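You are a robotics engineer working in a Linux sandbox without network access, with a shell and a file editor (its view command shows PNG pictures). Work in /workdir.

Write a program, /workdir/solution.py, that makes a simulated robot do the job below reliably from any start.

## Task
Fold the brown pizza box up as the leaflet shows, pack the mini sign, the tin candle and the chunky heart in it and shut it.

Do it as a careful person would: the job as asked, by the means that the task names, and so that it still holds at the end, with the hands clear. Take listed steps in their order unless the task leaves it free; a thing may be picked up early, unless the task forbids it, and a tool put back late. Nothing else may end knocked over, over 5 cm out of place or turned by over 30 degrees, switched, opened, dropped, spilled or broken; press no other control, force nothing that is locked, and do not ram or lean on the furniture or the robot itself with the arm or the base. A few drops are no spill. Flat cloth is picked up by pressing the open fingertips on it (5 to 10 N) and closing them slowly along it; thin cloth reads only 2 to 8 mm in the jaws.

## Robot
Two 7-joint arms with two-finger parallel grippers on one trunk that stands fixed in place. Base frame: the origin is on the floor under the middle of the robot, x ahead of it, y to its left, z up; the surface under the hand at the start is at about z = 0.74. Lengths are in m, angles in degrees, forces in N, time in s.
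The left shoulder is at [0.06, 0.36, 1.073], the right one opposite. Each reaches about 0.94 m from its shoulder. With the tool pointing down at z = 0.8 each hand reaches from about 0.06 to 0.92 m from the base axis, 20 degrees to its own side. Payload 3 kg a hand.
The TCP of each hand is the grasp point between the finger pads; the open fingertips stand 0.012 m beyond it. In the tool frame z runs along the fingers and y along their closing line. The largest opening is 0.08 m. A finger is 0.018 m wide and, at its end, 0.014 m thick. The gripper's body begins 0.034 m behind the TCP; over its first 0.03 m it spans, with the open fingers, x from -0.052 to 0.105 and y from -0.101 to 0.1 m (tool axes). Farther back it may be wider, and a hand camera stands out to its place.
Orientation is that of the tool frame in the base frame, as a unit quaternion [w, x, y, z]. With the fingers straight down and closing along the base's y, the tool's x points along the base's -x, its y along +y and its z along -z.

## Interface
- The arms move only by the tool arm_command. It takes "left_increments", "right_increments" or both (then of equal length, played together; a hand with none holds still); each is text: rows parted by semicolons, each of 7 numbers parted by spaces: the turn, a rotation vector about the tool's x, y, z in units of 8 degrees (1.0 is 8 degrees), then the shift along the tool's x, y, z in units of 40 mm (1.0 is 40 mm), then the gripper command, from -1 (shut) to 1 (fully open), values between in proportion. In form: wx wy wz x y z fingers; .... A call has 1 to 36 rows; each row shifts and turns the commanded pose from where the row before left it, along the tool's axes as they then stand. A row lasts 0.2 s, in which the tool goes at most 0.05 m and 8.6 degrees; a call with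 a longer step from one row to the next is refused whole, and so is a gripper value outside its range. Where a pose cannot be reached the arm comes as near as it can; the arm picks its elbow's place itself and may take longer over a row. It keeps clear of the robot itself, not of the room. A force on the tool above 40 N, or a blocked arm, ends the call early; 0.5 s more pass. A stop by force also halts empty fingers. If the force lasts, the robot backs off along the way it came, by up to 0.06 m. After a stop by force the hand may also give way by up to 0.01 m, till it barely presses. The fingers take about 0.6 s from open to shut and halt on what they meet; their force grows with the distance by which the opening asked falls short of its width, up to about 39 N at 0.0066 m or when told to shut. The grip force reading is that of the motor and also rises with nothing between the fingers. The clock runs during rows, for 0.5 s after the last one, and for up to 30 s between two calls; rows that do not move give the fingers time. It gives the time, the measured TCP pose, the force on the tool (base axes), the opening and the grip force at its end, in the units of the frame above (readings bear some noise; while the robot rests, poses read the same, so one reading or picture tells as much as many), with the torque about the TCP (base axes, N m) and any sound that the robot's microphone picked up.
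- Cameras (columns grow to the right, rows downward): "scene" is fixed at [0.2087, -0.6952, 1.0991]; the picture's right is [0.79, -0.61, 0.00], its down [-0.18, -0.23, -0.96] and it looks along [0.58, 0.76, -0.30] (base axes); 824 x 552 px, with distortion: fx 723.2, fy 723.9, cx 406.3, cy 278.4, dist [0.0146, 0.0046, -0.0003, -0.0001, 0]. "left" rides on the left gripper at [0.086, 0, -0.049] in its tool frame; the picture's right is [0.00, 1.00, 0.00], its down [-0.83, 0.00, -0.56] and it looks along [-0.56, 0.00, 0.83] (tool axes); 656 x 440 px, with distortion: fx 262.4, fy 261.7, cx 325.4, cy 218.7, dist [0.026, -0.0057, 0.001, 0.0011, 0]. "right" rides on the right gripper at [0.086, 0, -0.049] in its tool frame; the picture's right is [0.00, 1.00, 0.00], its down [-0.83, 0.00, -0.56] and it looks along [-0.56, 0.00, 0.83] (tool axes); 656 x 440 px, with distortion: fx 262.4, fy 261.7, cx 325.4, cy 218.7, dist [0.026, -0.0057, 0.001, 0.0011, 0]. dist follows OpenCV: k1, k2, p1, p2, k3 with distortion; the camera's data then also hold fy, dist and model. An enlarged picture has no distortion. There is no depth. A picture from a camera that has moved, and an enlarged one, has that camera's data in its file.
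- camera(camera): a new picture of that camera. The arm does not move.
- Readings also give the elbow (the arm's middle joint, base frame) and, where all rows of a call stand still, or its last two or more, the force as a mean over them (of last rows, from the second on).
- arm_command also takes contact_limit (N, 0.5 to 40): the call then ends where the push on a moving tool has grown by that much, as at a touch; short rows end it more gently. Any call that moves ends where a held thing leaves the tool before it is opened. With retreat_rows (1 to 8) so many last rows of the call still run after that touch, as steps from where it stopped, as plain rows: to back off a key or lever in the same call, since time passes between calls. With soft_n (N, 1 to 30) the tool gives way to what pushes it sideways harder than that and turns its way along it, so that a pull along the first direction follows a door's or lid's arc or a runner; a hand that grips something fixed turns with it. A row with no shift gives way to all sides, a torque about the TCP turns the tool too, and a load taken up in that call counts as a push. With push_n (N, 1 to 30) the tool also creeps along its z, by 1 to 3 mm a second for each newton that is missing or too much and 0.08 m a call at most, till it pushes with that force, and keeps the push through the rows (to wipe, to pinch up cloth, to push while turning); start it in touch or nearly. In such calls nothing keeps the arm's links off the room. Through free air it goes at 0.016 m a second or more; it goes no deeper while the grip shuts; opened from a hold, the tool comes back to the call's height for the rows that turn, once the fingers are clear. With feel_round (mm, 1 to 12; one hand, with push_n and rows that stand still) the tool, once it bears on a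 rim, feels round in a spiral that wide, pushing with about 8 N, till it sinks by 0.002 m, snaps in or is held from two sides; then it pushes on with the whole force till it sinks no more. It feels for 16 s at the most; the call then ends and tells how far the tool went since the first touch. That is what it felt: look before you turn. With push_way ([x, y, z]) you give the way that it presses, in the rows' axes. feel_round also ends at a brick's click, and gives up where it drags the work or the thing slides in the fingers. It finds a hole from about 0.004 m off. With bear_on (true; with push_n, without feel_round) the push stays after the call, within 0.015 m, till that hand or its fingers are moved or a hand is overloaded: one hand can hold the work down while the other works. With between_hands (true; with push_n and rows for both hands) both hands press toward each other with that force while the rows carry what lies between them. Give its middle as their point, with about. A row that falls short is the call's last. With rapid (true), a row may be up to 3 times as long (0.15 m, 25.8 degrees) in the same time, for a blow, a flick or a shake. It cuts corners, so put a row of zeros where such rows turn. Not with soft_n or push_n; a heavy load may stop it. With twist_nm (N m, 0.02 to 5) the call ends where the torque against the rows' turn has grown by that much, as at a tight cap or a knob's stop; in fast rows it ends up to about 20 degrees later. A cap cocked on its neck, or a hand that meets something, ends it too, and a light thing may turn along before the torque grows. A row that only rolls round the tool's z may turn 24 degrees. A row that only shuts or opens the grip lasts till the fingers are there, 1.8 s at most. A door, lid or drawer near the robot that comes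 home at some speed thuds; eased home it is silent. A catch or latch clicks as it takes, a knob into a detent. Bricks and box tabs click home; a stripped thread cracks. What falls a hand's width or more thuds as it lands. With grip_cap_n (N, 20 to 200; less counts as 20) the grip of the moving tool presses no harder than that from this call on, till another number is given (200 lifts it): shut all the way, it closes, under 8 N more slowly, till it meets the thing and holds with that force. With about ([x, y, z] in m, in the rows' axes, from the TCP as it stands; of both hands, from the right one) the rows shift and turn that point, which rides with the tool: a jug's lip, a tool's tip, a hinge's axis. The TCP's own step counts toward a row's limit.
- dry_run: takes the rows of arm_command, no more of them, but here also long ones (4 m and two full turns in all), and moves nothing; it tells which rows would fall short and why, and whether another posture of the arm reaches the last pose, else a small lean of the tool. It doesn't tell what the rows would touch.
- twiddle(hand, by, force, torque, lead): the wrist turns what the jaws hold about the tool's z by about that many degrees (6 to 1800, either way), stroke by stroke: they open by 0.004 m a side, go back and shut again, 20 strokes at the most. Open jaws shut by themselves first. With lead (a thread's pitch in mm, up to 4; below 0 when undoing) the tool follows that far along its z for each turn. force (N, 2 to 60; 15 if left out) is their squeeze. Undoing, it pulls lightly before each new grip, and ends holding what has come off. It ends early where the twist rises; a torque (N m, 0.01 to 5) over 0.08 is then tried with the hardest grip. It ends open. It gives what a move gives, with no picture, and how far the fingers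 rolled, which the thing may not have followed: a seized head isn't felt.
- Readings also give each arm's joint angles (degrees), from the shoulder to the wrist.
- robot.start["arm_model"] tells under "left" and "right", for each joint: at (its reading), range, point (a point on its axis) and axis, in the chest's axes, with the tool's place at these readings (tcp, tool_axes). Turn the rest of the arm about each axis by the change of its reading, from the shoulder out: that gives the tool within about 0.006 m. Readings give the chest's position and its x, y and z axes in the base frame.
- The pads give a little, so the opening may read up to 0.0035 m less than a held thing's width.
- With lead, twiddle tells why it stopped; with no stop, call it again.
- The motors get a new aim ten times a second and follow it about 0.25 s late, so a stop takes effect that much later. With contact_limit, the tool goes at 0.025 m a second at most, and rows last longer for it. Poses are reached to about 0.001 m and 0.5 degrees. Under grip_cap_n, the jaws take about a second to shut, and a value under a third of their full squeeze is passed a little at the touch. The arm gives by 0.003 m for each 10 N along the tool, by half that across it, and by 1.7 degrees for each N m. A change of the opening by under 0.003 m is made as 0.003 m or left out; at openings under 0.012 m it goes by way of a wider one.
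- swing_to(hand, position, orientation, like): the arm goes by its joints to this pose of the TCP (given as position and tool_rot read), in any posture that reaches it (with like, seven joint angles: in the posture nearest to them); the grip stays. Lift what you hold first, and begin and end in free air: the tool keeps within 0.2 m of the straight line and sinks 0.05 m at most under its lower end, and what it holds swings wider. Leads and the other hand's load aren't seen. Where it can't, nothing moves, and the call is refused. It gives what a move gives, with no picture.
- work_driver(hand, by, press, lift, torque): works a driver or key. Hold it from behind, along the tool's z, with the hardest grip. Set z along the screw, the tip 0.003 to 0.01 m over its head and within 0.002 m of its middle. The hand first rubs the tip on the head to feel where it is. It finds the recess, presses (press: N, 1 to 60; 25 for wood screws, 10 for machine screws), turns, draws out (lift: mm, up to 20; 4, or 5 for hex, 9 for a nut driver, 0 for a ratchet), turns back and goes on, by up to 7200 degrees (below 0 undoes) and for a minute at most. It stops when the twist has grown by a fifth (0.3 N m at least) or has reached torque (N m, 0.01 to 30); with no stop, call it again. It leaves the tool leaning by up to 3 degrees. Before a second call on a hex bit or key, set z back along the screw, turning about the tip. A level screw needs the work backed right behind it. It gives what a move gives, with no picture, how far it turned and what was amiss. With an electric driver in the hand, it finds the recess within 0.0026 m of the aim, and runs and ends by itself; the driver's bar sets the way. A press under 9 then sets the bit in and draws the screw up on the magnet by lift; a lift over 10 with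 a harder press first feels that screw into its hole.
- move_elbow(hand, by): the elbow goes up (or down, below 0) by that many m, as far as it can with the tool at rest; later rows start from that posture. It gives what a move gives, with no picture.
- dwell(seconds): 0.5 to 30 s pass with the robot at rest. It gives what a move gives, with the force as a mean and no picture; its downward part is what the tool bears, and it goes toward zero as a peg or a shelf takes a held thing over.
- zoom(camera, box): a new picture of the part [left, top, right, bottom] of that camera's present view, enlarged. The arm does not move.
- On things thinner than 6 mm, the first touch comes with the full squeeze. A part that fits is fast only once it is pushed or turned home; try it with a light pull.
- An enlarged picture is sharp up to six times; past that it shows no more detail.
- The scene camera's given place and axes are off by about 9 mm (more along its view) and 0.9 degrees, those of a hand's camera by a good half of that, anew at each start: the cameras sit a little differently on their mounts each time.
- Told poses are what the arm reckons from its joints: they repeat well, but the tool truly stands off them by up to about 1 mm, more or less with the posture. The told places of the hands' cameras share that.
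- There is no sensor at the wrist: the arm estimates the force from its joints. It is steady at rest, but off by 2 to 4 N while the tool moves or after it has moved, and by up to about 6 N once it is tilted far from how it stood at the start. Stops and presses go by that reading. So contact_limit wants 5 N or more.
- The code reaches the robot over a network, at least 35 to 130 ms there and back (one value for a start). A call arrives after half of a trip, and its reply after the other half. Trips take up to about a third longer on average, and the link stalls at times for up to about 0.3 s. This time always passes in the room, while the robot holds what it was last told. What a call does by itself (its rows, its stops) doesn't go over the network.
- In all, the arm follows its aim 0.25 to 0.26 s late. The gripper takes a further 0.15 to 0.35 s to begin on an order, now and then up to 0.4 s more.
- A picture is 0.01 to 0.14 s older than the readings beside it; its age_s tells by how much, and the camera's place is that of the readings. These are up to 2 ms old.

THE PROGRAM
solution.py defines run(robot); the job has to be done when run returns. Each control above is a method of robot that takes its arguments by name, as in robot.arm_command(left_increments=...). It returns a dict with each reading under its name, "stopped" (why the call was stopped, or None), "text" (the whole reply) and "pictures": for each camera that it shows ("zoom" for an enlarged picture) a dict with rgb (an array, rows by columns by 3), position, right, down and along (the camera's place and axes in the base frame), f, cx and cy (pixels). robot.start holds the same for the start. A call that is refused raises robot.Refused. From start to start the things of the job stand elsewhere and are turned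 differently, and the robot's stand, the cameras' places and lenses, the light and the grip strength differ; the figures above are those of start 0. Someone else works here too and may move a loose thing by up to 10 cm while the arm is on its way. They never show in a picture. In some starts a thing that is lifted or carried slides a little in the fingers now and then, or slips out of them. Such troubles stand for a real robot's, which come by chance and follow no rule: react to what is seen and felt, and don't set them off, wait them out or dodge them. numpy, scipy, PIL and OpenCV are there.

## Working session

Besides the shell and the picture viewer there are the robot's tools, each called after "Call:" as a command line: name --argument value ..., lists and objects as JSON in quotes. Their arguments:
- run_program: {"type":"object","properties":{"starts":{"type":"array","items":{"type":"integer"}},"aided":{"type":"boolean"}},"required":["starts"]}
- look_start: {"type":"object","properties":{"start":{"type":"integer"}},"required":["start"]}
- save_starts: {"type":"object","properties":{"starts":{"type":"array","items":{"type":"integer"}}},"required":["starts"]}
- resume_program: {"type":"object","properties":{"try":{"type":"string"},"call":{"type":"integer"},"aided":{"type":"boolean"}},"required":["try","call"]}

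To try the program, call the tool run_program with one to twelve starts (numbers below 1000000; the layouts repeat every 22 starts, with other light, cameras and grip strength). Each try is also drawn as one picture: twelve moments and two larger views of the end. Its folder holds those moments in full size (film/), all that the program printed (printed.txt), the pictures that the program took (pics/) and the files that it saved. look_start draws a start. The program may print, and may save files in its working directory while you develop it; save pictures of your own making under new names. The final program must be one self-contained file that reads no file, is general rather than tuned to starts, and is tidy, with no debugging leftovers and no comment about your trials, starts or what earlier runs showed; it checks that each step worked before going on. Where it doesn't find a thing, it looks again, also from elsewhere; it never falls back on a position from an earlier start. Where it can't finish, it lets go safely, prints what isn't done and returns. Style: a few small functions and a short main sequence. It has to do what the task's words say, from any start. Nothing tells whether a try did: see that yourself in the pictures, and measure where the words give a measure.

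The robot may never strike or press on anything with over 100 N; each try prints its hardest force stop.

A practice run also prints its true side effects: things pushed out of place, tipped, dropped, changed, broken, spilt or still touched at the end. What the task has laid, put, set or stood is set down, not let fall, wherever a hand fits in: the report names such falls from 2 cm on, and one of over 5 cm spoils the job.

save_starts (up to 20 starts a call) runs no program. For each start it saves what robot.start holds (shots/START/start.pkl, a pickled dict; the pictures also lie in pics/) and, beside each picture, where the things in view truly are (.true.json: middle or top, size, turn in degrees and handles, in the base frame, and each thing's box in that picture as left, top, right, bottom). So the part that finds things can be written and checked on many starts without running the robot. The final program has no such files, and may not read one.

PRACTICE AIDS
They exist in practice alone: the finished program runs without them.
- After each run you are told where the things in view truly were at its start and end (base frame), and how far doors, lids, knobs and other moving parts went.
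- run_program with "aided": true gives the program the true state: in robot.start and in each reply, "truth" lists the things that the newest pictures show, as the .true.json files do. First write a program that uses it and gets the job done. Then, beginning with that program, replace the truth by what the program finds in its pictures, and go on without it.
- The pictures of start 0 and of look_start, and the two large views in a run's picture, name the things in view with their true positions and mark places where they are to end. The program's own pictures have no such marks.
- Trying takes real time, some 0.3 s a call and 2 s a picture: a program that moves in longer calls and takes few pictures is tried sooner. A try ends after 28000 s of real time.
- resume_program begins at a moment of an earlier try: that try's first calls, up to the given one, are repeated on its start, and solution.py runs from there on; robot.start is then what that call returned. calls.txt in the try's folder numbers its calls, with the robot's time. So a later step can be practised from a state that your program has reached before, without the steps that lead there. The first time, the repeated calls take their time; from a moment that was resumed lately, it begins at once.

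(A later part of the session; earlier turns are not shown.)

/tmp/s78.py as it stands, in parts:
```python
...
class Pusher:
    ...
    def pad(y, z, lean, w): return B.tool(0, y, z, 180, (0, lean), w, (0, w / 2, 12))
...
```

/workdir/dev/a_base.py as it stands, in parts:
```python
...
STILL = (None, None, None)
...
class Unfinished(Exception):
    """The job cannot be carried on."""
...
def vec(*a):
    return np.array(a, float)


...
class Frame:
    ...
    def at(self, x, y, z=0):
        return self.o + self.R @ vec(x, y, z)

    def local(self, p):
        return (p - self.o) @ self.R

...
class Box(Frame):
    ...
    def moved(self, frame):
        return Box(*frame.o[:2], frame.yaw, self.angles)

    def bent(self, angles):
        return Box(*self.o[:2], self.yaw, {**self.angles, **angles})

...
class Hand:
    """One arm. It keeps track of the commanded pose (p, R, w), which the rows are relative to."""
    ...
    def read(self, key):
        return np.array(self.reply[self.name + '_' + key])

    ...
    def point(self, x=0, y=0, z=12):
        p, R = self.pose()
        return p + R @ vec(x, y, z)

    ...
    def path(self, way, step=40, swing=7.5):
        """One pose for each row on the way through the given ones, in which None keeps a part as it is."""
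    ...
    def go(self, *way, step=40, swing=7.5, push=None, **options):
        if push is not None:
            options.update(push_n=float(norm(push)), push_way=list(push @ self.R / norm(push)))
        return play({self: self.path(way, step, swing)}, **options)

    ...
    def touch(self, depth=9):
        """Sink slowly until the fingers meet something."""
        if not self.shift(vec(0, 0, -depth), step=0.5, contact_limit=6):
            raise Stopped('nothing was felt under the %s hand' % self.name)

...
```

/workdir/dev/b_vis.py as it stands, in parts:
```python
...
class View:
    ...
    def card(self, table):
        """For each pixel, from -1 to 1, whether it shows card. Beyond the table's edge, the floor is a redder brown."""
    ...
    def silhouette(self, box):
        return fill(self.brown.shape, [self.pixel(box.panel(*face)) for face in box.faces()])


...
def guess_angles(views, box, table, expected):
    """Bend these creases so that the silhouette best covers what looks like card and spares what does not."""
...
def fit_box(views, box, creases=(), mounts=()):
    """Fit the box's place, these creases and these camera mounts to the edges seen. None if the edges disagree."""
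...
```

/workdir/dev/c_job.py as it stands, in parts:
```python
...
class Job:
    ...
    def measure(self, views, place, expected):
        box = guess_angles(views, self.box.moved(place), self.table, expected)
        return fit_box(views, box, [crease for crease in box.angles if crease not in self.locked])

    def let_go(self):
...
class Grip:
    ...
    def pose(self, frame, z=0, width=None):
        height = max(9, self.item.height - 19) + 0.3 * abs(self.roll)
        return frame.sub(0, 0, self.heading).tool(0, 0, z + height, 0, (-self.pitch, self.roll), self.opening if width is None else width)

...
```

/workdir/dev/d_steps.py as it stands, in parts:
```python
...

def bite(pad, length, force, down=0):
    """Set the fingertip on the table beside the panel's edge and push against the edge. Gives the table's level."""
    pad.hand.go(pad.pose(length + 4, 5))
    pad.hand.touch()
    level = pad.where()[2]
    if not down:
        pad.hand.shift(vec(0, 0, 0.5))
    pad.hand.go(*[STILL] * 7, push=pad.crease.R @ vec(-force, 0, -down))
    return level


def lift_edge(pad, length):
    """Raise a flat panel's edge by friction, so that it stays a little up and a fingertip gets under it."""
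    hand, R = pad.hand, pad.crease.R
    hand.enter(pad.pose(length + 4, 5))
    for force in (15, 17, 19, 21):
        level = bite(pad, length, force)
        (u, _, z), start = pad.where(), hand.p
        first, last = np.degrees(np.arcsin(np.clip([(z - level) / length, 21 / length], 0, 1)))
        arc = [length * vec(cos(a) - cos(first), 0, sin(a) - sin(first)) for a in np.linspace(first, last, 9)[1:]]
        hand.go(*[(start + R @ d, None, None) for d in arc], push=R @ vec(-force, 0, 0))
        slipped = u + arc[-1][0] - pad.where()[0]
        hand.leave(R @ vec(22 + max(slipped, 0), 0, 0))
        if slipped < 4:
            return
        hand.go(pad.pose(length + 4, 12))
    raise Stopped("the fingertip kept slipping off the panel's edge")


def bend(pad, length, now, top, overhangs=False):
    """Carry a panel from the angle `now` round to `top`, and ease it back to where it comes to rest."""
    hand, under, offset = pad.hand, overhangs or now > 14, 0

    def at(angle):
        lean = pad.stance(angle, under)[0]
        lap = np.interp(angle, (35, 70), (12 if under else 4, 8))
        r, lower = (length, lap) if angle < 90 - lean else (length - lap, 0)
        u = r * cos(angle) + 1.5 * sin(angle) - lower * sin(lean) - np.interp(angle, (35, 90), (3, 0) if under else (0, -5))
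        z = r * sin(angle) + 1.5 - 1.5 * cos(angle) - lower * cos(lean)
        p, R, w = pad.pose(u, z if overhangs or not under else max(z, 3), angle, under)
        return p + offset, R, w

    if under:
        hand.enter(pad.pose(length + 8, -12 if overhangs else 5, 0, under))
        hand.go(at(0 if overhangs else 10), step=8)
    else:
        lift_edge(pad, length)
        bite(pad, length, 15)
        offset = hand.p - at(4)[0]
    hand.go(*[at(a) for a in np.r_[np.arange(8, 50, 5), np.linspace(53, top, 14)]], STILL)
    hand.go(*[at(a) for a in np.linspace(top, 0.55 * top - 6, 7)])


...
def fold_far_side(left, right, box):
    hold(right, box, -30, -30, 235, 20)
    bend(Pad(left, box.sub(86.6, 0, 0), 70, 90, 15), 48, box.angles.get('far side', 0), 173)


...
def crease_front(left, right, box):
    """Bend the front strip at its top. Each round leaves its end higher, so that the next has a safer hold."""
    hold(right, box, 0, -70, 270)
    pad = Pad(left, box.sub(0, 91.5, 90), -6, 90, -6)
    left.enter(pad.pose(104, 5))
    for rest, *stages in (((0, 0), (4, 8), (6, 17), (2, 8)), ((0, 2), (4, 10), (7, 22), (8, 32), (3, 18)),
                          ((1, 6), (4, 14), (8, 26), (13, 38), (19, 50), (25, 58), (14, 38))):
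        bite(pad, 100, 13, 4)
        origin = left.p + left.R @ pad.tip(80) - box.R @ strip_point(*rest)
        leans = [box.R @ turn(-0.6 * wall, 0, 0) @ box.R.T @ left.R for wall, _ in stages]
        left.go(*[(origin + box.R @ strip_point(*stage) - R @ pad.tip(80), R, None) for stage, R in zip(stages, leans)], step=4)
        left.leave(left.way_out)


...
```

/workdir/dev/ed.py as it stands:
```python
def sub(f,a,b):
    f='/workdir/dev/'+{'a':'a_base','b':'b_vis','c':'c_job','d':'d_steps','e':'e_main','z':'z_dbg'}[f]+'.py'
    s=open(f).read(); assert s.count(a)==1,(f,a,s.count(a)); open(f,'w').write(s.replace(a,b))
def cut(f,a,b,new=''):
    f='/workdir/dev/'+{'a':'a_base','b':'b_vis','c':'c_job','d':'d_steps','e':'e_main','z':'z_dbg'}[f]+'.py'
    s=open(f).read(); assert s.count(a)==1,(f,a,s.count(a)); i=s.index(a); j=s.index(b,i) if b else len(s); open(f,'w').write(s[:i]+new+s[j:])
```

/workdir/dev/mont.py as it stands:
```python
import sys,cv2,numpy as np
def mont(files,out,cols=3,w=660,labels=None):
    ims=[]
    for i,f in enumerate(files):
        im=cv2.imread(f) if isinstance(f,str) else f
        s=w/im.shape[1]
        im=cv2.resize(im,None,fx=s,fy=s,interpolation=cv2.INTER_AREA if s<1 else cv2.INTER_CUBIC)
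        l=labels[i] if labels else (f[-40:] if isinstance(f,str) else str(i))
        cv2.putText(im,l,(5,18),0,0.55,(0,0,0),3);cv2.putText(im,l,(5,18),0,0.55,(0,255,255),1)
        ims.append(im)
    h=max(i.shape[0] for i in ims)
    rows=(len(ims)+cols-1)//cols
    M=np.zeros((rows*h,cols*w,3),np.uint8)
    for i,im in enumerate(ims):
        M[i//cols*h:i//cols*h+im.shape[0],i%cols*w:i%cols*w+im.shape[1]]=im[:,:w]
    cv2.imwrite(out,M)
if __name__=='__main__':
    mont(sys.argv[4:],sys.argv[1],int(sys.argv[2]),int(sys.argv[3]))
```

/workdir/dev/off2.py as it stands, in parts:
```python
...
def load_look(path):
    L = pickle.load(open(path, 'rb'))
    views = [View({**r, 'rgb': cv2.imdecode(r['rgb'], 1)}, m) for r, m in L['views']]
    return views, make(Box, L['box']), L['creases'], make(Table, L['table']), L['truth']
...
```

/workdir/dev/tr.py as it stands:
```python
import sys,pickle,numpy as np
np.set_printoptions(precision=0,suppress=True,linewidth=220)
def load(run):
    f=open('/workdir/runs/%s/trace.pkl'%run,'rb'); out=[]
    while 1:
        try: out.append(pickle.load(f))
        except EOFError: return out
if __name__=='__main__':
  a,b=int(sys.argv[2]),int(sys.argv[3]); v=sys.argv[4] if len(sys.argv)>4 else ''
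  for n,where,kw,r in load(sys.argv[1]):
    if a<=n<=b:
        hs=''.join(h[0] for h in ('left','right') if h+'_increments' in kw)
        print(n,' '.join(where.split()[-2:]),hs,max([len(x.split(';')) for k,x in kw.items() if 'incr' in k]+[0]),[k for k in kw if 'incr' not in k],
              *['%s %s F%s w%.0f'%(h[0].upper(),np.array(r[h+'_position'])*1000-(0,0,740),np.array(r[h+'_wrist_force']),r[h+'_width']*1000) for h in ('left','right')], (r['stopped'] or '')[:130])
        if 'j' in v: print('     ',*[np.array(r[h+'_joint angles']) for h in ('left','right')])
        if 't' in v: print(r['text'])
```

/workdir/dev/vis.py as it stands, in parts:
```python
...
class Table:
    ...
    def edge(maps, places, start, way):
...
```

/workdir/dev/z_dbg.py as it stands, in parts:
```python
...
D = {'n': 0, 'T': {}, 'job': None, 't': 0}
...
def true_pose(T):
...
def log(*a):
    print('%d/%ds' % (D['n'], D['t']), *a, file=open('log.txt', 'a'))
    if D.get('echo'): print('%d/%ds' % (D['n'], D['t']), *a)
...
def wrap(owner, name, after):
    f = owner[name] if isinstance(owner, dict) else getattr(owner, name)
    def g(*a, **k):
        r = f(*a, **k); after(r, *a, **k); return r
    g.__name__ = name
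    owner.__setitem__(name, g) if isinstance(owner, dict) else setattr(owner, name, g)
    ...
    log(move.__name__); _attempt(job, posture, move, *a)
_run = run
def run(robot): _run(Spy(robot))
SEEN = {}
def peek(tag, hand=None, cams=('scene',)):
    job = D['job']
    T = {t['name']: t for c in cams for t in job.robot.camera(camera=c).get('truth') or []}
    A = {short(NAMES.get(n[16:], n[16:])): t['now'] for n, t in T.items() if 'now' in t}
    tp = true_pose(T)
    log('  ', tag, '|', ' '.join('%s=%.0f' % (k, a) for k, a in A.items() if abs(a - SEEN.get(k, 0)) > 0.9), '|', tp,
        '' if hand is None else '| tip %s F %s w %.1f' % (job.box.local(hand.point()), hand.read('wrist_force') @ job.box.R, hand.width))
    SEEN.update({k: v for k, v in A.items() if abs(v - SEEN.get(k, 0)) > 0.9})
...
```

```bash
cd /workdir && python3 - <<'E'
import sys; sys.path.insert(0,'dev')
from tr import *
np.set_printoptions(precision=1)
for run,a,b in (('108_start11',86,115),('108_start11',138,150),('106_start11',75,87),('106_start0',47,73)):
  print(run)
  for n,where,kw,r in load(run):
    if a<=n<=b and ('push_n' in kw or 'contact_limit' in kw): print(n,where.split()[-1].split(':')[0],kw.get('push_n'),np.array(r['left_position'])*1000-(0,0,740),np.array(r['left_wrist_force']),'R',np.array(r['right_position'])*1000-(0,0,740),np.array(r['right_wrist_force']))
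E
cat > /tmp/a.py <<'E'
exec(open('/workdir/dev/off2.py').read())
views,box,cr,table,T=load_look('/workdir/runs/108_start11/look_121.pkl')
g=guess_angles(views,box,table,cr); print(g.angles, box.o, box.yaw, true_pose(T))
ev=[v.card(table) for v in views]
for a in range(0,111,10):
    bb=box.bent({'far side':a,'far front ear':0,'far back ear':0}); print(a,[round(float((v.silhouette(bb)*e).sum())) for v,e in zip(views,ev)])
E
python3 /tmp/a.py
```

```text
108_start11
86 hold 28.0 [660.3 429.1 272.2] [-1.6  0.9 -1.3] R [565.1  73.3  16.9] [-2.2 -5.7 28.1]
89 shift None [695.5 171.4  16.9] [-0.3  1.2  1.1] R [565.1  73.4  16.9] [-1.7 -5.2 27.7]
91 bite 14.999999999999998 [688.2 174.9  18.2] [13.5  1.5 -1.4] R [564.   74.   16.9] [-4.3 -4.8 28.4]
92 lift_edge 14.999999999999998 [675.6 171.8  36.6] [ 0.2  0.6 -1.5] R [563.6  74.2  17. ] [-4.2 -4.5 27.5]
96 shift None [696.3 172.   16.6] [-0.7  0.  -0.2] R [563.7  74.3  17. ] [-4.3 -4.9 28.1]
98 bite 17.0 [678.5 172.4  19.4] [0.7 0.3 2.2] R [562.2  75.2  16.8] [-5.  -4.2 27.6]
99 lift_edge 17.0 [632.1 172.   36.3] [-0.6  0.7 -0.2] R [562.3  75.2  16.8] [-5.4 -4.6 27.7]
103 shift None [696.7 172.2  16.7] [0.  0.4 0.3] R [562.5  75.2  16.8] [-5.4 -4.1 28.3]
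105 bite 19.0 [671.9 172.1  19.2] [2.8 0.8 2.3] R [562.3  75.3  16.8] [-5.8 -4.2 28.4]
106 lift_edge 19.0 [623.4 171.5  36.2] [-1.5 -0.4 -0.9] R [562.3  75.3  16.8] [-5.3 -3.9 27.4]
110 shift None [695.7 172.4  17.1] [-1.   1.2 -1.1] R [562.5  75.3  16.8] [-5.5 -3.8 28.3]
112 bite 21.0 [670.4 172.6  18.9] [ 2.8 -0.1  2.8] R [562.1  75.6  16.8] [-5.5 -3.6 27.6]
113 lift_edge 21.0 [623.3 171.8  36.2] [ 0.5  0.  -0.9] R [562.2  75.6  16.8] [-5.6 -3.6 27.8]
108_start11
138 hold 28.0 [658.9 430.5 272.8] [ 0.  -0.5 -1.2] R [564.9  76.5  17. ] [-1.1 -4.3 28.3]
141 shift None [696.9 173.5  16.8] [-0.9 -0.5  1.9] R [564.9  76.6  17. ] [-0.7 -4.  28.2]
143 bite 15.0 [689.6 175.8  19.6] [13.4  3.6 -1.3] R [563.7  77.1  17. ] [-2.8 -4.2 29. ]
144 lift_edge 15.0 [684.3 176.4  36.7] [12.5  3.8 -1.4] R [563.2  77.2  17. ] [-3.6 -4.1 29.2]
147 shift None [697.2 173.1  16.8] [-0.9 -0.4  1.6] R [563.3  77.3  17. ] [-3.  -3.5 28.7]
149 bite 15.0 [687.5 174.6  20.3] [13.7 -0.7  0.5] R [562.9  77.5  16.9] [-4.  -3.5 28.9]
106_start11
75 hold 28.0 [605.8 370.  242.1] [-0.4  0.  -1.6] R [566.   73.6  16.7] [-4.4 -3.3 28.8]
78 shift None [695.4 172.2  16.8] [-0.2  0.6  2. ] R [566.1  73.7  16.7] [-3.9 -3.1 28.4]
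80 bite 14.999999999999998 [688.6 174.7  19.5] [14.   2.8 -1.6] R [565.4  74.5  16.7] [-6.  -2.9 29.3]
81 lift_edge 14.999999999999998 [683.3 175.   37.4] [11.6  3.4 -0.9] R [565.1  74.6  16.7] [-6.4 -2.7 29.2]
84 shift None [695.8 171.7  16.7] [-0.8 -0.1  0.8] R [565.2  74.6  16.7] [-5.6 -1.8 28.7]
86 bite 14.999999999999998 [686.9 173.1  20.2] [14.2  0.2  0.4] R [564.9  74.9  16.7] [-6.7 -2.1 29.3]
106_start0
47 hold 28.0 [658.4 370.6 242.3] [-1.2  0.7  0.4] R [614.4  68.3  17.1] [-2.2 -3.4 26.7]
50 shift None [746.  166.   16.4] [-0.9  0.3  2.7] R [614.5  68.4  17.1] [-2.2 -3.1 26.7]
52 bite 14.999999999999998 [739.9 169.4  19.8] [14.   3.4 -2.3] R [613.8  69.3  17.2] [-3.9 -3.1 27.4]
53 lift_edge 14.999999999999998 [724.5 166.5  34.5] [ 0.7  0.2 -0.5] R [613.4  69.4  17.2] [-3.9 -2.6 27.1]
57 shift None [746.4 165.5  16.4] [-0.6  0.4  1. ] R [613.6  69.5  17.2] [-4.4 -2.  27.2]
59 bite 17.0 [737.9 167.9  19.6] [14.9  1.3  0.4] R [613.   70.   17.3] [-5.4 -1.4 27.9]
60 lift_edge 17.0 [726.9 165.2  34.2] [-0.1 -0.1  0.1] R [612.7  70.3  17.3] [-3.5  0.7 26. ]
64 shift None [746.8 165.7  16.7] [-1.8  1.4  2.1] R [613.   70.2  17.3] [-3.8  0.5 26.6]
66 bite 19.0 [734.2 167.8  21.4] [15.5  1.4  1.5] R [612.2  70.6  17.4] [-6.2  0.1 27.2]
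67 lift_edge 19.0 [727.3 169.1  36.8] [15.7  2.9  1.9] R [611.7  70.8  17.4] [-7.2  0.3 27.2]
70 shift None [746.4 165.5  16.7] [-0.4  1.   0.3] R [612.4  70.6  17.4] [-5.8  1.1 27.9]
72 bite 14.999999999999998 [733.3 166.6  20. ] [12.4 -0.8  0.3] R [612.2  70.7  17.4] [-6.4  0.7 28.2]
{'far side': 60, 'far front ear': 0, 'far back ear': 0} [597.5 107.2 740. ] 0.5234491302746576 [592.6 109.2   3.4]
0 [45800, 44805]
10 [45443, 44674]
20 [45231, 44633]
30 [45294, 44606]
40 [45628, 44630]
50 [46123, 44728]
60 [46115, 44739]
70 [45402, 44525]
80 [44444, 44114]
90 [43383, 43599]
100 [42160, 43073]
110 [41572, 42771]
```

```bash
cd /workdir && python3 - <<'E'
exec(open('/workdir/dev/ed.py').read())
sub('c','''        box = guess_angles(views, self.box.moved(place), self.table, expected)
        return fit_box(views, box, [crease for crease in box.angles if crease not in self.locked])
''','''        """The box as these views show it. The creases are judged a second time once its place is known well."""
        for _ in range(2):
            box = place and guess_angles(views, self.box.moved(place), self.table, expected)
            place = box and fit_box(views, box, [crease for crease in box.angles if crease not in self.locked])
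        return place
''')
cut('d','def bite(','def lift_edge','''def bite(pad, length, force):
    """Set the fingertip on the table beside the panel's edge and push against the edge. Gives the table's level."""
    pad.hand.go(pad.pose(length + 4, 5))
    pad.hand.touch()
    level = pad.where()[2]
    pad.hand.go(*[STILL] * 7, push=pad.crease.R @ vec(-force, 0, -4))
    return level


''')
sub('d','bite(pad, 100, 13, 4)','bite(pad, 100, 13)')
sub('d','''    hand.go(*[at(a) for a in np.r_[np.arange(8, 50, 5), np.linspace(53, top, 14)]], STILL)
''','''    hand.go(*[at(a) for a in np.r_[np.arange(8, 50, 5), np.linspace(53, top - 15, 12), np.linspace(top - 14, top, 12)]], STILL, STILL, STILL)
''')
sub('d',"box.sub(86.6, 0, 0), 70, 90, 15)","box.sub(86.6, 0, 0), 48, 94, 12)")
sub('z','''_run = run
''','''_run = run
def _bite(level, pad, length, force): log('   bite', force, 'level %.1f' % level, pad.where(), pad.hand.read('wrist_force') @ pad.crease.R)
wrap(globals(), 'bite', _bite)
_go = Hand.go
def _g(self, *way, **k):
    r = _go(self, *way, **k)
    if len(way) == 36 or len(way) == 8 and 'push' in k: log('   arc', len(way), D['job'].box.local(self.point()), self.read('wrist_force') @ D['job'].box.R)
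    return r
Hand.go = _g
''')
E
cat > /tmp/a.py <<'E'
exec(open('/workdir/dev/off2.py').read())
views,box,cr,table,T=load_look('/workdir/runs/108_start11/look_121.pkl')
place=box
for _ in range(2):
    g=guess_angles(views,box.moved(place),table,cr); place=fit_box(views,g,list(g.angles)); print(g.angles,place.angles,place.o,place.yaw)
E
python3 /tmp/a.py; sh dev/build add <<'E'
def fold_back_ears(*a): raise Unfinished('end of test')
E
```

```text
{'far side': 60, 'far front ear': 0, 'far back ear': 0} {'far side': np.float64(35.87318686869299), 'far front ear': np.float64(-6.793033625651596), 'far back ear': np.float64(-9.9957771997276)} [592.4 109.7 740. ] 2.9259327070760968
{'far side': 0, 'far front ear': 0, 'far back ear': 0} {'far side': np.float64(2.1553581528085504), 'far front ear': np.float64(-0.09845833746479878), 'far back ear': np.float64(0.546971256584548)} [592.6 109.6 740. ] 2.9066171968574483
```

Call:
run_program --starts '[6,14]' --aided true

```text
start 6: the program ran to its end; ended at 377 s after 168 calls; force stops 1, the hardest at 43 N; side effects: none; picture: runs/109_start6/film.png
truly, at the start (base frame, m): brown pizza box middle [0.574, 0.095, 0.741], turned -177.0 degrees; mini sign middle [0.618, -0.327, 0.751], turned -92.0 degrees; brown pizza box inside top [0.574, 0.094, 0.743], turned -177.0 degrees; tin candle middle [0.844, -0.317, 0.756], turned -105.0 degrees; chunky heart middle [0.659, 0.348, 0.75], turned 83.0 degrees; brown pizza box front wall middle [0.567, 0.211, 0.741], turned to -0.0 degrees (shut 90.0, open 0.0); brown pizza box wall top middle [0.566, 0.238, 0.741], turned to -0.0 degrees (shut 90.0, open 0.0); brown pizza box inner wall middle [0.564, 0.265, 0.741], turned to 0.0 degrees (shut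 90.0, open 0.0); brown pizza box left front ear middle [0.678, 0.219, 0.741], turned to -0.0 degrees (shut 90.0, open 0.0); brown pizza box left side middle [0.684, 0.102, 0.741], turned to 0.0 degrees (shut 90.0, open 0.0); brown pizza box right front ear middle [0.457, 0.206, 0.741], turned to -0.0 degrees (shut 90.0, open 0.0); brown pizza box right lid wing middle [0.486, -0.139, 0.741], turned to 0.0 degrees (shut 90.0, open 0.0); brown pizza box right side middle [0.463, 0.089, 0.741], turned to -0.0 degrees (shut 90.0, open 0.0); brown pizza box lid flap middle [0.593, -0.236, 0.741], turned to 0.0 degrees (shut 90.0, open 0.0); brown pizza box lid middle [0.587, -0.131, 0.741], turned to 0.0 degrees (shut 90.0, open 0.0); brown pizza box back wall middle [0.58, -0.02, 0.741], turned to -0.0 degrees (shut 90.0, open 0.0)
truly, at the end (base frame, m): brown pizza box middle [0.545, 0.098, 0.742], turned -179.0 degrees; mini sign middle [0.666, -0.346, 0.751], turned -93.0 degrees; brown pizza box inside top [0.545, 0.096, 0.743], turned -179.0 degrees; tin candle middle [0.844, -0.317, 0.756], turned -105.0 degrees; chunky heart middle [0.659, 0.348, 0.75], turned 83.0 degrees; tea towel middle [0.608, -0.557, 0.757], its own corners [[0.734, -0.555, 0.742], [0.639, -0.547, 0.741], [0.485, -0.625, 0.741], [0.557, -0.516, 0.755]], 19% lying open; brown pizza box lid flap middle [0.549, -0.234, 0.742], turned to 0.1 degrees (shut 90.0, open 0.0); brown pizza box wall top middle [0.544, 0.187, 0.79], turned to 90.5 degrees (shut 90.0, open 0.0); brown pizza box left lid wing middle [0.649, -0.13, 0.742], turned to 0.2 degrees (shut 90.0, open 0.0); brown pizza box front wall middle [0.544, 0.19, 0.766], turned to 89.4 degrees (shut 90.0, open 0.0); brown pizza box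 inner wall middle [0.544, 0.183, 0.766], turned to 88.7 degrees (shut 90.0, open 0.0); brown pizza box lid middle [0.548, -0.128, 0.741], turned to 0.0 degrees (shut 90.0, open 0.0); brown pizza box left side middle [0.632, 0.099, 0.766], turned to 89.8 degrees (shut 90.0, open 0.0); brown pizza box right lid wing middle [0.447, -0.133, 0.742], turned to 0.3 degrees (shut 90.0, open 0.0); brown pizza box left back ear middle [0.65, -0.01, 0.765], turned to -37.9 degrees (shut 90.0, open 0.0)
truly, parts that move: brown pizza box front wall turns from 90 (shut) to 0 (open) degrees: -0 at the start, -0 to 90.9 on the way, 89.4 at the end; brown pizza box wall top turns from 90 (shut) to 0 (open) degrees: -0 at the start, -0 to 97.2 on the way, 90.5 at the end; brown pizza box inner wall turns from 90 (shut) to 0 (open) degrees: 0 at the start, 0 to 108.5 on the way, 88.7 at the end; brown pizza box left front ear turns from 90 (shut) to 0 (open) degrees: -0 at the start, -76.7 to 100.5 on the way, 89.6 at the end; brown pizza box left side turns from 90 (shut) to 0 (open) degrees: 0 at the start, 0 to 160.5 on the way, 89.8 at the end; brown pizza box right front ear turns from 90 (shut) to 0 (open) degrees: -0 at the start, -75.9 to 104.8 on the way, 89.6 at the end; brown pizza box right lid wing turns from 90 (shut) to 0 (open) degrees: 0 at the start, 0 to 0.3 on the way, 0.3 at the end; brown pizza box right side turns from 90 (shut) to 0 (open) degrees: -0 at the start, -0.8 to 160.2 on the way, 89.8 at the end
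Not done: fold the tray, fold the lid and the back wall, pack the items, shut the lid (end of test).

start 14: the program ran to its end; ended at 481 s after 206 calls; force stops 1, the hardest at 46 N; side effects: none; picture: runs/109_start14/film.png
truly, at the start (base frame, m): brown pizza box middle [0.695, 0.056, 0.741], turned 176.0 degrees; mini sign middle [0.638, -0.411, 0.751], turned 47.0 degrees; brown pizza box inside top [0.695, 0.055, 0.743], turned 176.0 degrees; tin candle middle [0.736, -0.363, 0.756], turned -15.0 degrees; chunky heart middle [0.904, 0.314, 0.75], turned 3.0 degrees; brown pizza box right front ear middle [0.593, 0.181, 0.741], turned to -0.0 degrees (shut 90.0, open 0.0); brown pizza box right side middle [0.585, 0.064, 0.741], turned to 0.0 degrees (shut 90.0, open 0.0); brown pizza box wall top middle [0.705, 0.199, 0.741], turned to -0.0 degrees (shut 90.0, open 0.0); brown pizza box front wall middle [0.703, 0.172, 0.741], turned to -0.0 degrees (shut 90.0, open 0.0); brown pizza box inner wall middle [0.707, 0.226, 0.741], turned to 0.0 degrees (shut 90.0, open 0.0); brown pizza box lid flap middle [0.671, -0.275, 0.741], turned to 0.0 degrees (shut 90.0, open 0.0); brown pizza box right lid wing middle [0.578, -0.165, 0.741], turned to 0.0 degrees (shut 90.0, open 0.0); brown pizza box lid middle [0.679, -0.169, 0.741], turned to 0.0 degrees (shut 90.0, open 0.0); brown pizza box right back ear middle [0.577, -0.051, 0.741], turned to 0.0 degrees (shut 90.0, open 0.0); brown pizza box left front ear middle [0.814, 0.166, 0.741], turned to -0.0 degrees (shut 90.0, open 0.0); brown pizza box left lid wing middle [0.779, -0.18, 0.741], turned to 0.0 degrees (shut 90.0, open 0.0)
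truly, at the end (base frame, m): brown pizza box middle [0.649, 0.107, 0.742], turned -179.0 degrees; mini sign middle [0.638, -0.411, 0.751], turned 47.0 degrees; brown pizza box inside top [0.649, 0.106, 0.743], turned -179.0 degrees; tin candle middle [0.736, -0.363, 0.756], turned -15.0 degrees; chunky heart middle [0.904, 0.314, 0.75], turned 3.0 degrees; brown pizza box lid flap middle [0.652, -0.225, 0.742], turned to 1.2 degrees (shut 90.0, open 0.0); brown pizza box wall top middle [0.648, 0.196, 0.79], turned to 87.5 degrees (shut 90.0, open 0.0); brown pizza box front wall middle [0.648, 0.199, 0.766], turned to 89.4 degrees (shut 90.0, open 0.0); brown pizza box left front ear middle [0.706, 0.196, 0.766], turned to 89.6 degrees (shut 90.0, open 0.0); brown pizza box inner wall middle [0.648, 0.192, 0.766], turned to 91.6 degrees (shut 90.0, open 0.0); brown pizza box right front ear middle [0.591, 0.195, 0.766], turned to 89.6 degrees (shut 90.0, open 0.0); tea towel middle [0.708, -0.607, 0.757], its own corners [[0.835, -0.605, 0.742], [0.739, -0.597, 0.741], [0.585, -0.675, 0.741], [0.657, -0.565, 0.755]], 19% lying open; brown pizza box lid middle [0.651, -0.119, 0.741], turned to 0.1 degrees (shut 90.0, open 0.0); brown pizza box left lid wing middle [0.752, -0.121, 0.742], turned to 0.3 degrees (shut 90.0, open 0.0); brown pizza box right lid wing middle [0.551, -0.123, 0.742], turned to 0.1 degrees (shut 90.0, open 0.0); brown pizza box left side middle [0.736, 0.108, 0.766], turned to 89.1 degrees (shut 90.0, open 0.0)
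truly, parts that move: brown pizza box right front ear turns from 90 (shut) to 0 (open) degrees: -0 at the start, -73.7 to 107.2 on the way, 89.6 at the end; brown pizza box right side turns from 90 (shut) to 0 (open) degrees: 0 at the start, -0.4 to 159.5 on the way, 89.1 at the end; brown pizza box wall top turns from 90 (shut) to 0 (open) degrees: -0 at the start, -0 to 87.5 on the way, 87.5 at the end; brown pizza box front wall turns from 90 (shut) to 0 (open) degrees: -0 at the start, -0 to 91.2 on the way, 89.4 at the end; brown pizza box inner wall turns from 90 (shut) to 0 (open) degrees: 0 at the start, 0 to 107.8 on the way, 91.6 at the end; brown pizza box lid flap turns from 90 (shut) to 0 (open) degrees: 0 at the start, 0 to 1.4 on the way, 1.2 at the end; brown pizza box right lid wing turns from 90 (shut) to 0 (open) degrees: 0 at the start, 0 to 0.3 on the way, 0.1 at the end; brown pizza box lid turns from 90 (shut) to 0 (open) degrees: 0 at the start, -0.3 to 10.3 on the way, 0.1 at the end
Not done: fold the tray, fold the lid and the back wall, pack the items, shut the lid (end of test).
```

```bash
cd /workdir; cat runs/109_start6/log.txt | cut -c1-220; echo ------; cat runs/109_start14/log.txt | cut -c1-220
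```

```text
6/4s   searched mini sign [ 616.1 -324.6   87. ] err [-1.9  2.4 -1. ]
6/4s   searched tin candle [ 842.9 -316.     0. ] err [-1.1  1.   0. ]
6/4s   searched chunky heart [661.  347.7  82.5] err [ 2.  -0.3 -0.5]
6/4s survey [574.7  96.5   3. ] err [ 0.9  1.4 -0.2] 
6/4s  table [ 454. -388.  430.] leaflet [ 864.  -240.8] [820.  176.8] [array([ 0.1,  0.2,  0.3,  1.4,  2. , -5.6,  0.3]), array([ 0. , -0.4,  0. , -0.4,  2.6,  4.1,  0.3])]
6/4s   [ 616.1 -324.6   87. ] err [-1.9  2.4 -1. ] [ 842.9 -316.     0. ] err [-1.1  1.   0. ] [661.  347.7  82.5] err [ 2.  -0.3 -0.5]
8/10s   grip mini sign right h 267 0 0 room 103
11/14s   sight mini sign True [ 615.6 -325.7   87. ] err [-2.4  1.3 -1. ]
14/20s   held 49.3
18/28s   lowered 0.0 [ 666. -344.   87.] w 49.3
23/33s   sight mini sign True [ 663.5 -343.8   87. ] err [-2.5  2.2  0. ]
23/33s drag
34/59s  look [547.4 106.9   2.7] err [ 0.5  0.6 -0.4] 
34/59s square_up
45/85s  look [547.5 106.4  -0.5] err [ 0.7  0.4 -0.5] 
45/85s fold_far_side
55/110s    bite 15 level 1.1 [46.  49.3  1.2] [14.7 -0.2  1.9]
56/113s    arc 8 [87.9 38.9 23.9] [12.7  3.5 -2.7]
60/121s    bite 15 level 1.0 [44.2 48.8  1.1] [15.7 -1.2  1.5]
61/129s    arc 36 [27.7 37.9 25.1] [ 1.9  0.  21.3]
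68/138s  look [544.8 107.7   0.4] err [ 0.5  0.8 -0.5] fs=88(88) ffe=-36(-38) fbe=-37()
68/138s fold_near_side
76/164s    arc 36 [-29.  -59.1  26.1] [-2.6  1.2 18. ]
83/173s  look [545.2 107.1   0.8] err [ 0.6  0.7 -0.2] ns=87(88) nfe=-36(-38) nbe=-34()
83/173s fold_front_ears
98/211s  look [545.3 107.1   0.7] err [ 0.6  1.  -0.5] ffe=67(73) nfe=70(72)
98/211s crease_front
106/235s    bite 13 level 1.2 [99.9 -6.5  1.1] [12.5  0.2  6.8]
111/245s    bite 13 level 1.1 [99.8 -7.1  1.3] [11.3  2.1  4.6]
116/256s    bite 13 level 1.4 [99.6 -6.7  1. ] [11.6  0.7  4.1]
124/273s  look [544.9 106.1   0.8] err [ 0.6  0.7 -0.2] wt=14(17) FW=14(10) iw=-3(2)
124/273s roll_front
133/303s   STOP stopped in row 9 (left hand): the force on the tool passed its limit at 43 N (the readings are from after the stop); the commanded pose is now the mea 
138/311s  look [546.3 106.2   0.6] err [ 0.7  0.6 -0.4] fs=87(86) ns=87(87) ffe=65(84) nfe=66(84) FW=52(48) wt=-1(36) iw=48(12)
138/311s roll_front
158/363s    heard: click, click
164/369s  look [546.8  98.5   0. ] err [ 2.1  0.4 -0.6] fs=92(90) ns=44(90) ffe=90(90) nfe=101(90) FW=86(89) wt=91(90) iw=89(89)
164/369s fold_back_ears
------
6/4s   searched mini sign [ 638.5 -411.7   48. ] err [ 0.5 -0.7  1. ]
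6/4s   searched tin candle [ 737.2 -362.8    0. ] err [1.2 0.2 0. ]
6/4s   searched chunky heart [904.9 316.    1.5] err [ 0.9  2.  -1.5]
6/4s survey [695.   56.3  -3.9] err [-0.3 -0.2  0.3] 
6/4s  table [ 556.5 -438.   380. ] leaflet [ 936.  -160.8] [980.  256.8] [array([-0.1,  0.5, -0.3,  1.1, -5.1, -0.9,  0.5]), array([-0.2,  0. , -0.3, -0.3, -0.3,  7. ,  0.5])]
6/4s   [ 638.5 -411.7   48. ] err [ 0.5 -0.7  1. ] [ 737.2 -362.8    0. ] err [1.2 0.2 0. ] [904.9 316.    1.5] err [ 0.9  2.  -1.5]
6/4s drag
17/34s  look [665.1 103.8  -3.6] err [-1.3  1.8  0.4] 
17/34s square_up
27/57s  look [648.1  99.7  -0. ] err [-1.3 -0.9  0.3] 
27/57s fold_far_side
37/83s    bite 15 level 0.8 [47.2 49.7  0.8] [15.8  0.9  2.1]
38/85s    arc 8 [90.  38.8 22.9] [12.1  2.8 -2.1]
42/92s    bite 15 level 0.9 [45.6 48.8  0.7] [14.1  0.6  2.5]
43/100s    arc 36 [30.  38.1 25.2] [ 0.6  3.2 20.9]
50/111s  look [645.4 103.4   1.1] err [-1.7  1.1  0.5] fs=87(87) ffe=-37(-37) fbe=-34()
50/111s fold_near_side
59/136s    arc 36 [-26.5 -60.7  27.3] [-1.1 -2.9 16.4]
66/145s  look [646.6 102.9   1.5] err [-1.7  1.   0.2] ns=85(87) nfe=-37(-36) nbe=-17()
66/145s fold_front_ears
81/181s  look [646.6 100.3   1.6] err [-1.4 -1.6  0.3] ffe=68(72) nfe=71(74)
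81/181s crease_front
89/205s    bite 13 level 1.0 [102.   -6.6   0.6] [13.  -0.5  5.6]
94/214s    bite 13 level 1.3 [101.8  -6.6   1.1] [11.3  1.   6. ]
99/225s    bite 13 level 1.0 [101.6  -6.7   0.6] [12.   2.2  6.4]
107/242s  look [648.3  98.9   1.4] err [-0.7 -1.7  0.3] wt=12(25) FW=13(4) iw=-4(3)
107/242s roll_front
116/270s   STOP stopped in row 10 (left hand): the force on the tool passed its limit at 46 N (the readings are from after the stop); the commanded pose is now the me 
121/277s  look [650.   99.7   1.4] err [-0.7 -1.7  0.4] fs=87(86) ns=74(86) ffe=63(84) nfe=58(84) FW=48(48) wt=-6(36) iw=26(12)
121/277s roll_front
131/309s   STOP stopped in row 2 (left hand): the held thing left the tool; the commanded pose is now the measured one 
133/313s   STOP stopped in row 3 (left hand): the held thing left the tool; the commanded pose is now the measured one 
134/317s    heard: thud
136/317s  look [644.3 130.4  -3.7] err [ 0.4 -1.5  0.2] fs=90(86) ns=82(86) ffe=90(84) nfe=42(84) FW=48(49) wt=70(44) iw=89(35)
136/317s roll_front
148/351s   STOP stopped in row 1 (left hand): the held thing left the tool; the commanded pose is now the measured one 
151/357s    heard: thud
153/357s  look [640.5 157.2 -12.8] err [ 3.1 -1.4 -0.4] fs=92(86) ns=79(86) ffe=89(84) nfe=90(84) FW=49(50) wt=49(46) iw=87(35)
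153/357s drag
166/390s  look [673.1 113.  -11.6] err [-0.1 -1.1  0.3] 
166/390s square_up
175/413s  look [647.8 114.5   0.4] err [-0.5 -1.6  0.4] 
175/413s roll_front
197/468s    heard: click, click
202/473s  look [648.9 106.3   0.7] err [-0.3 -1.1  0.2] fs=92(89) ns=80(89) ffe=85(90) nfe=91(90) FW=87(89) wt=91(88) iw=89(92)
202/473s fold_back_ears
```

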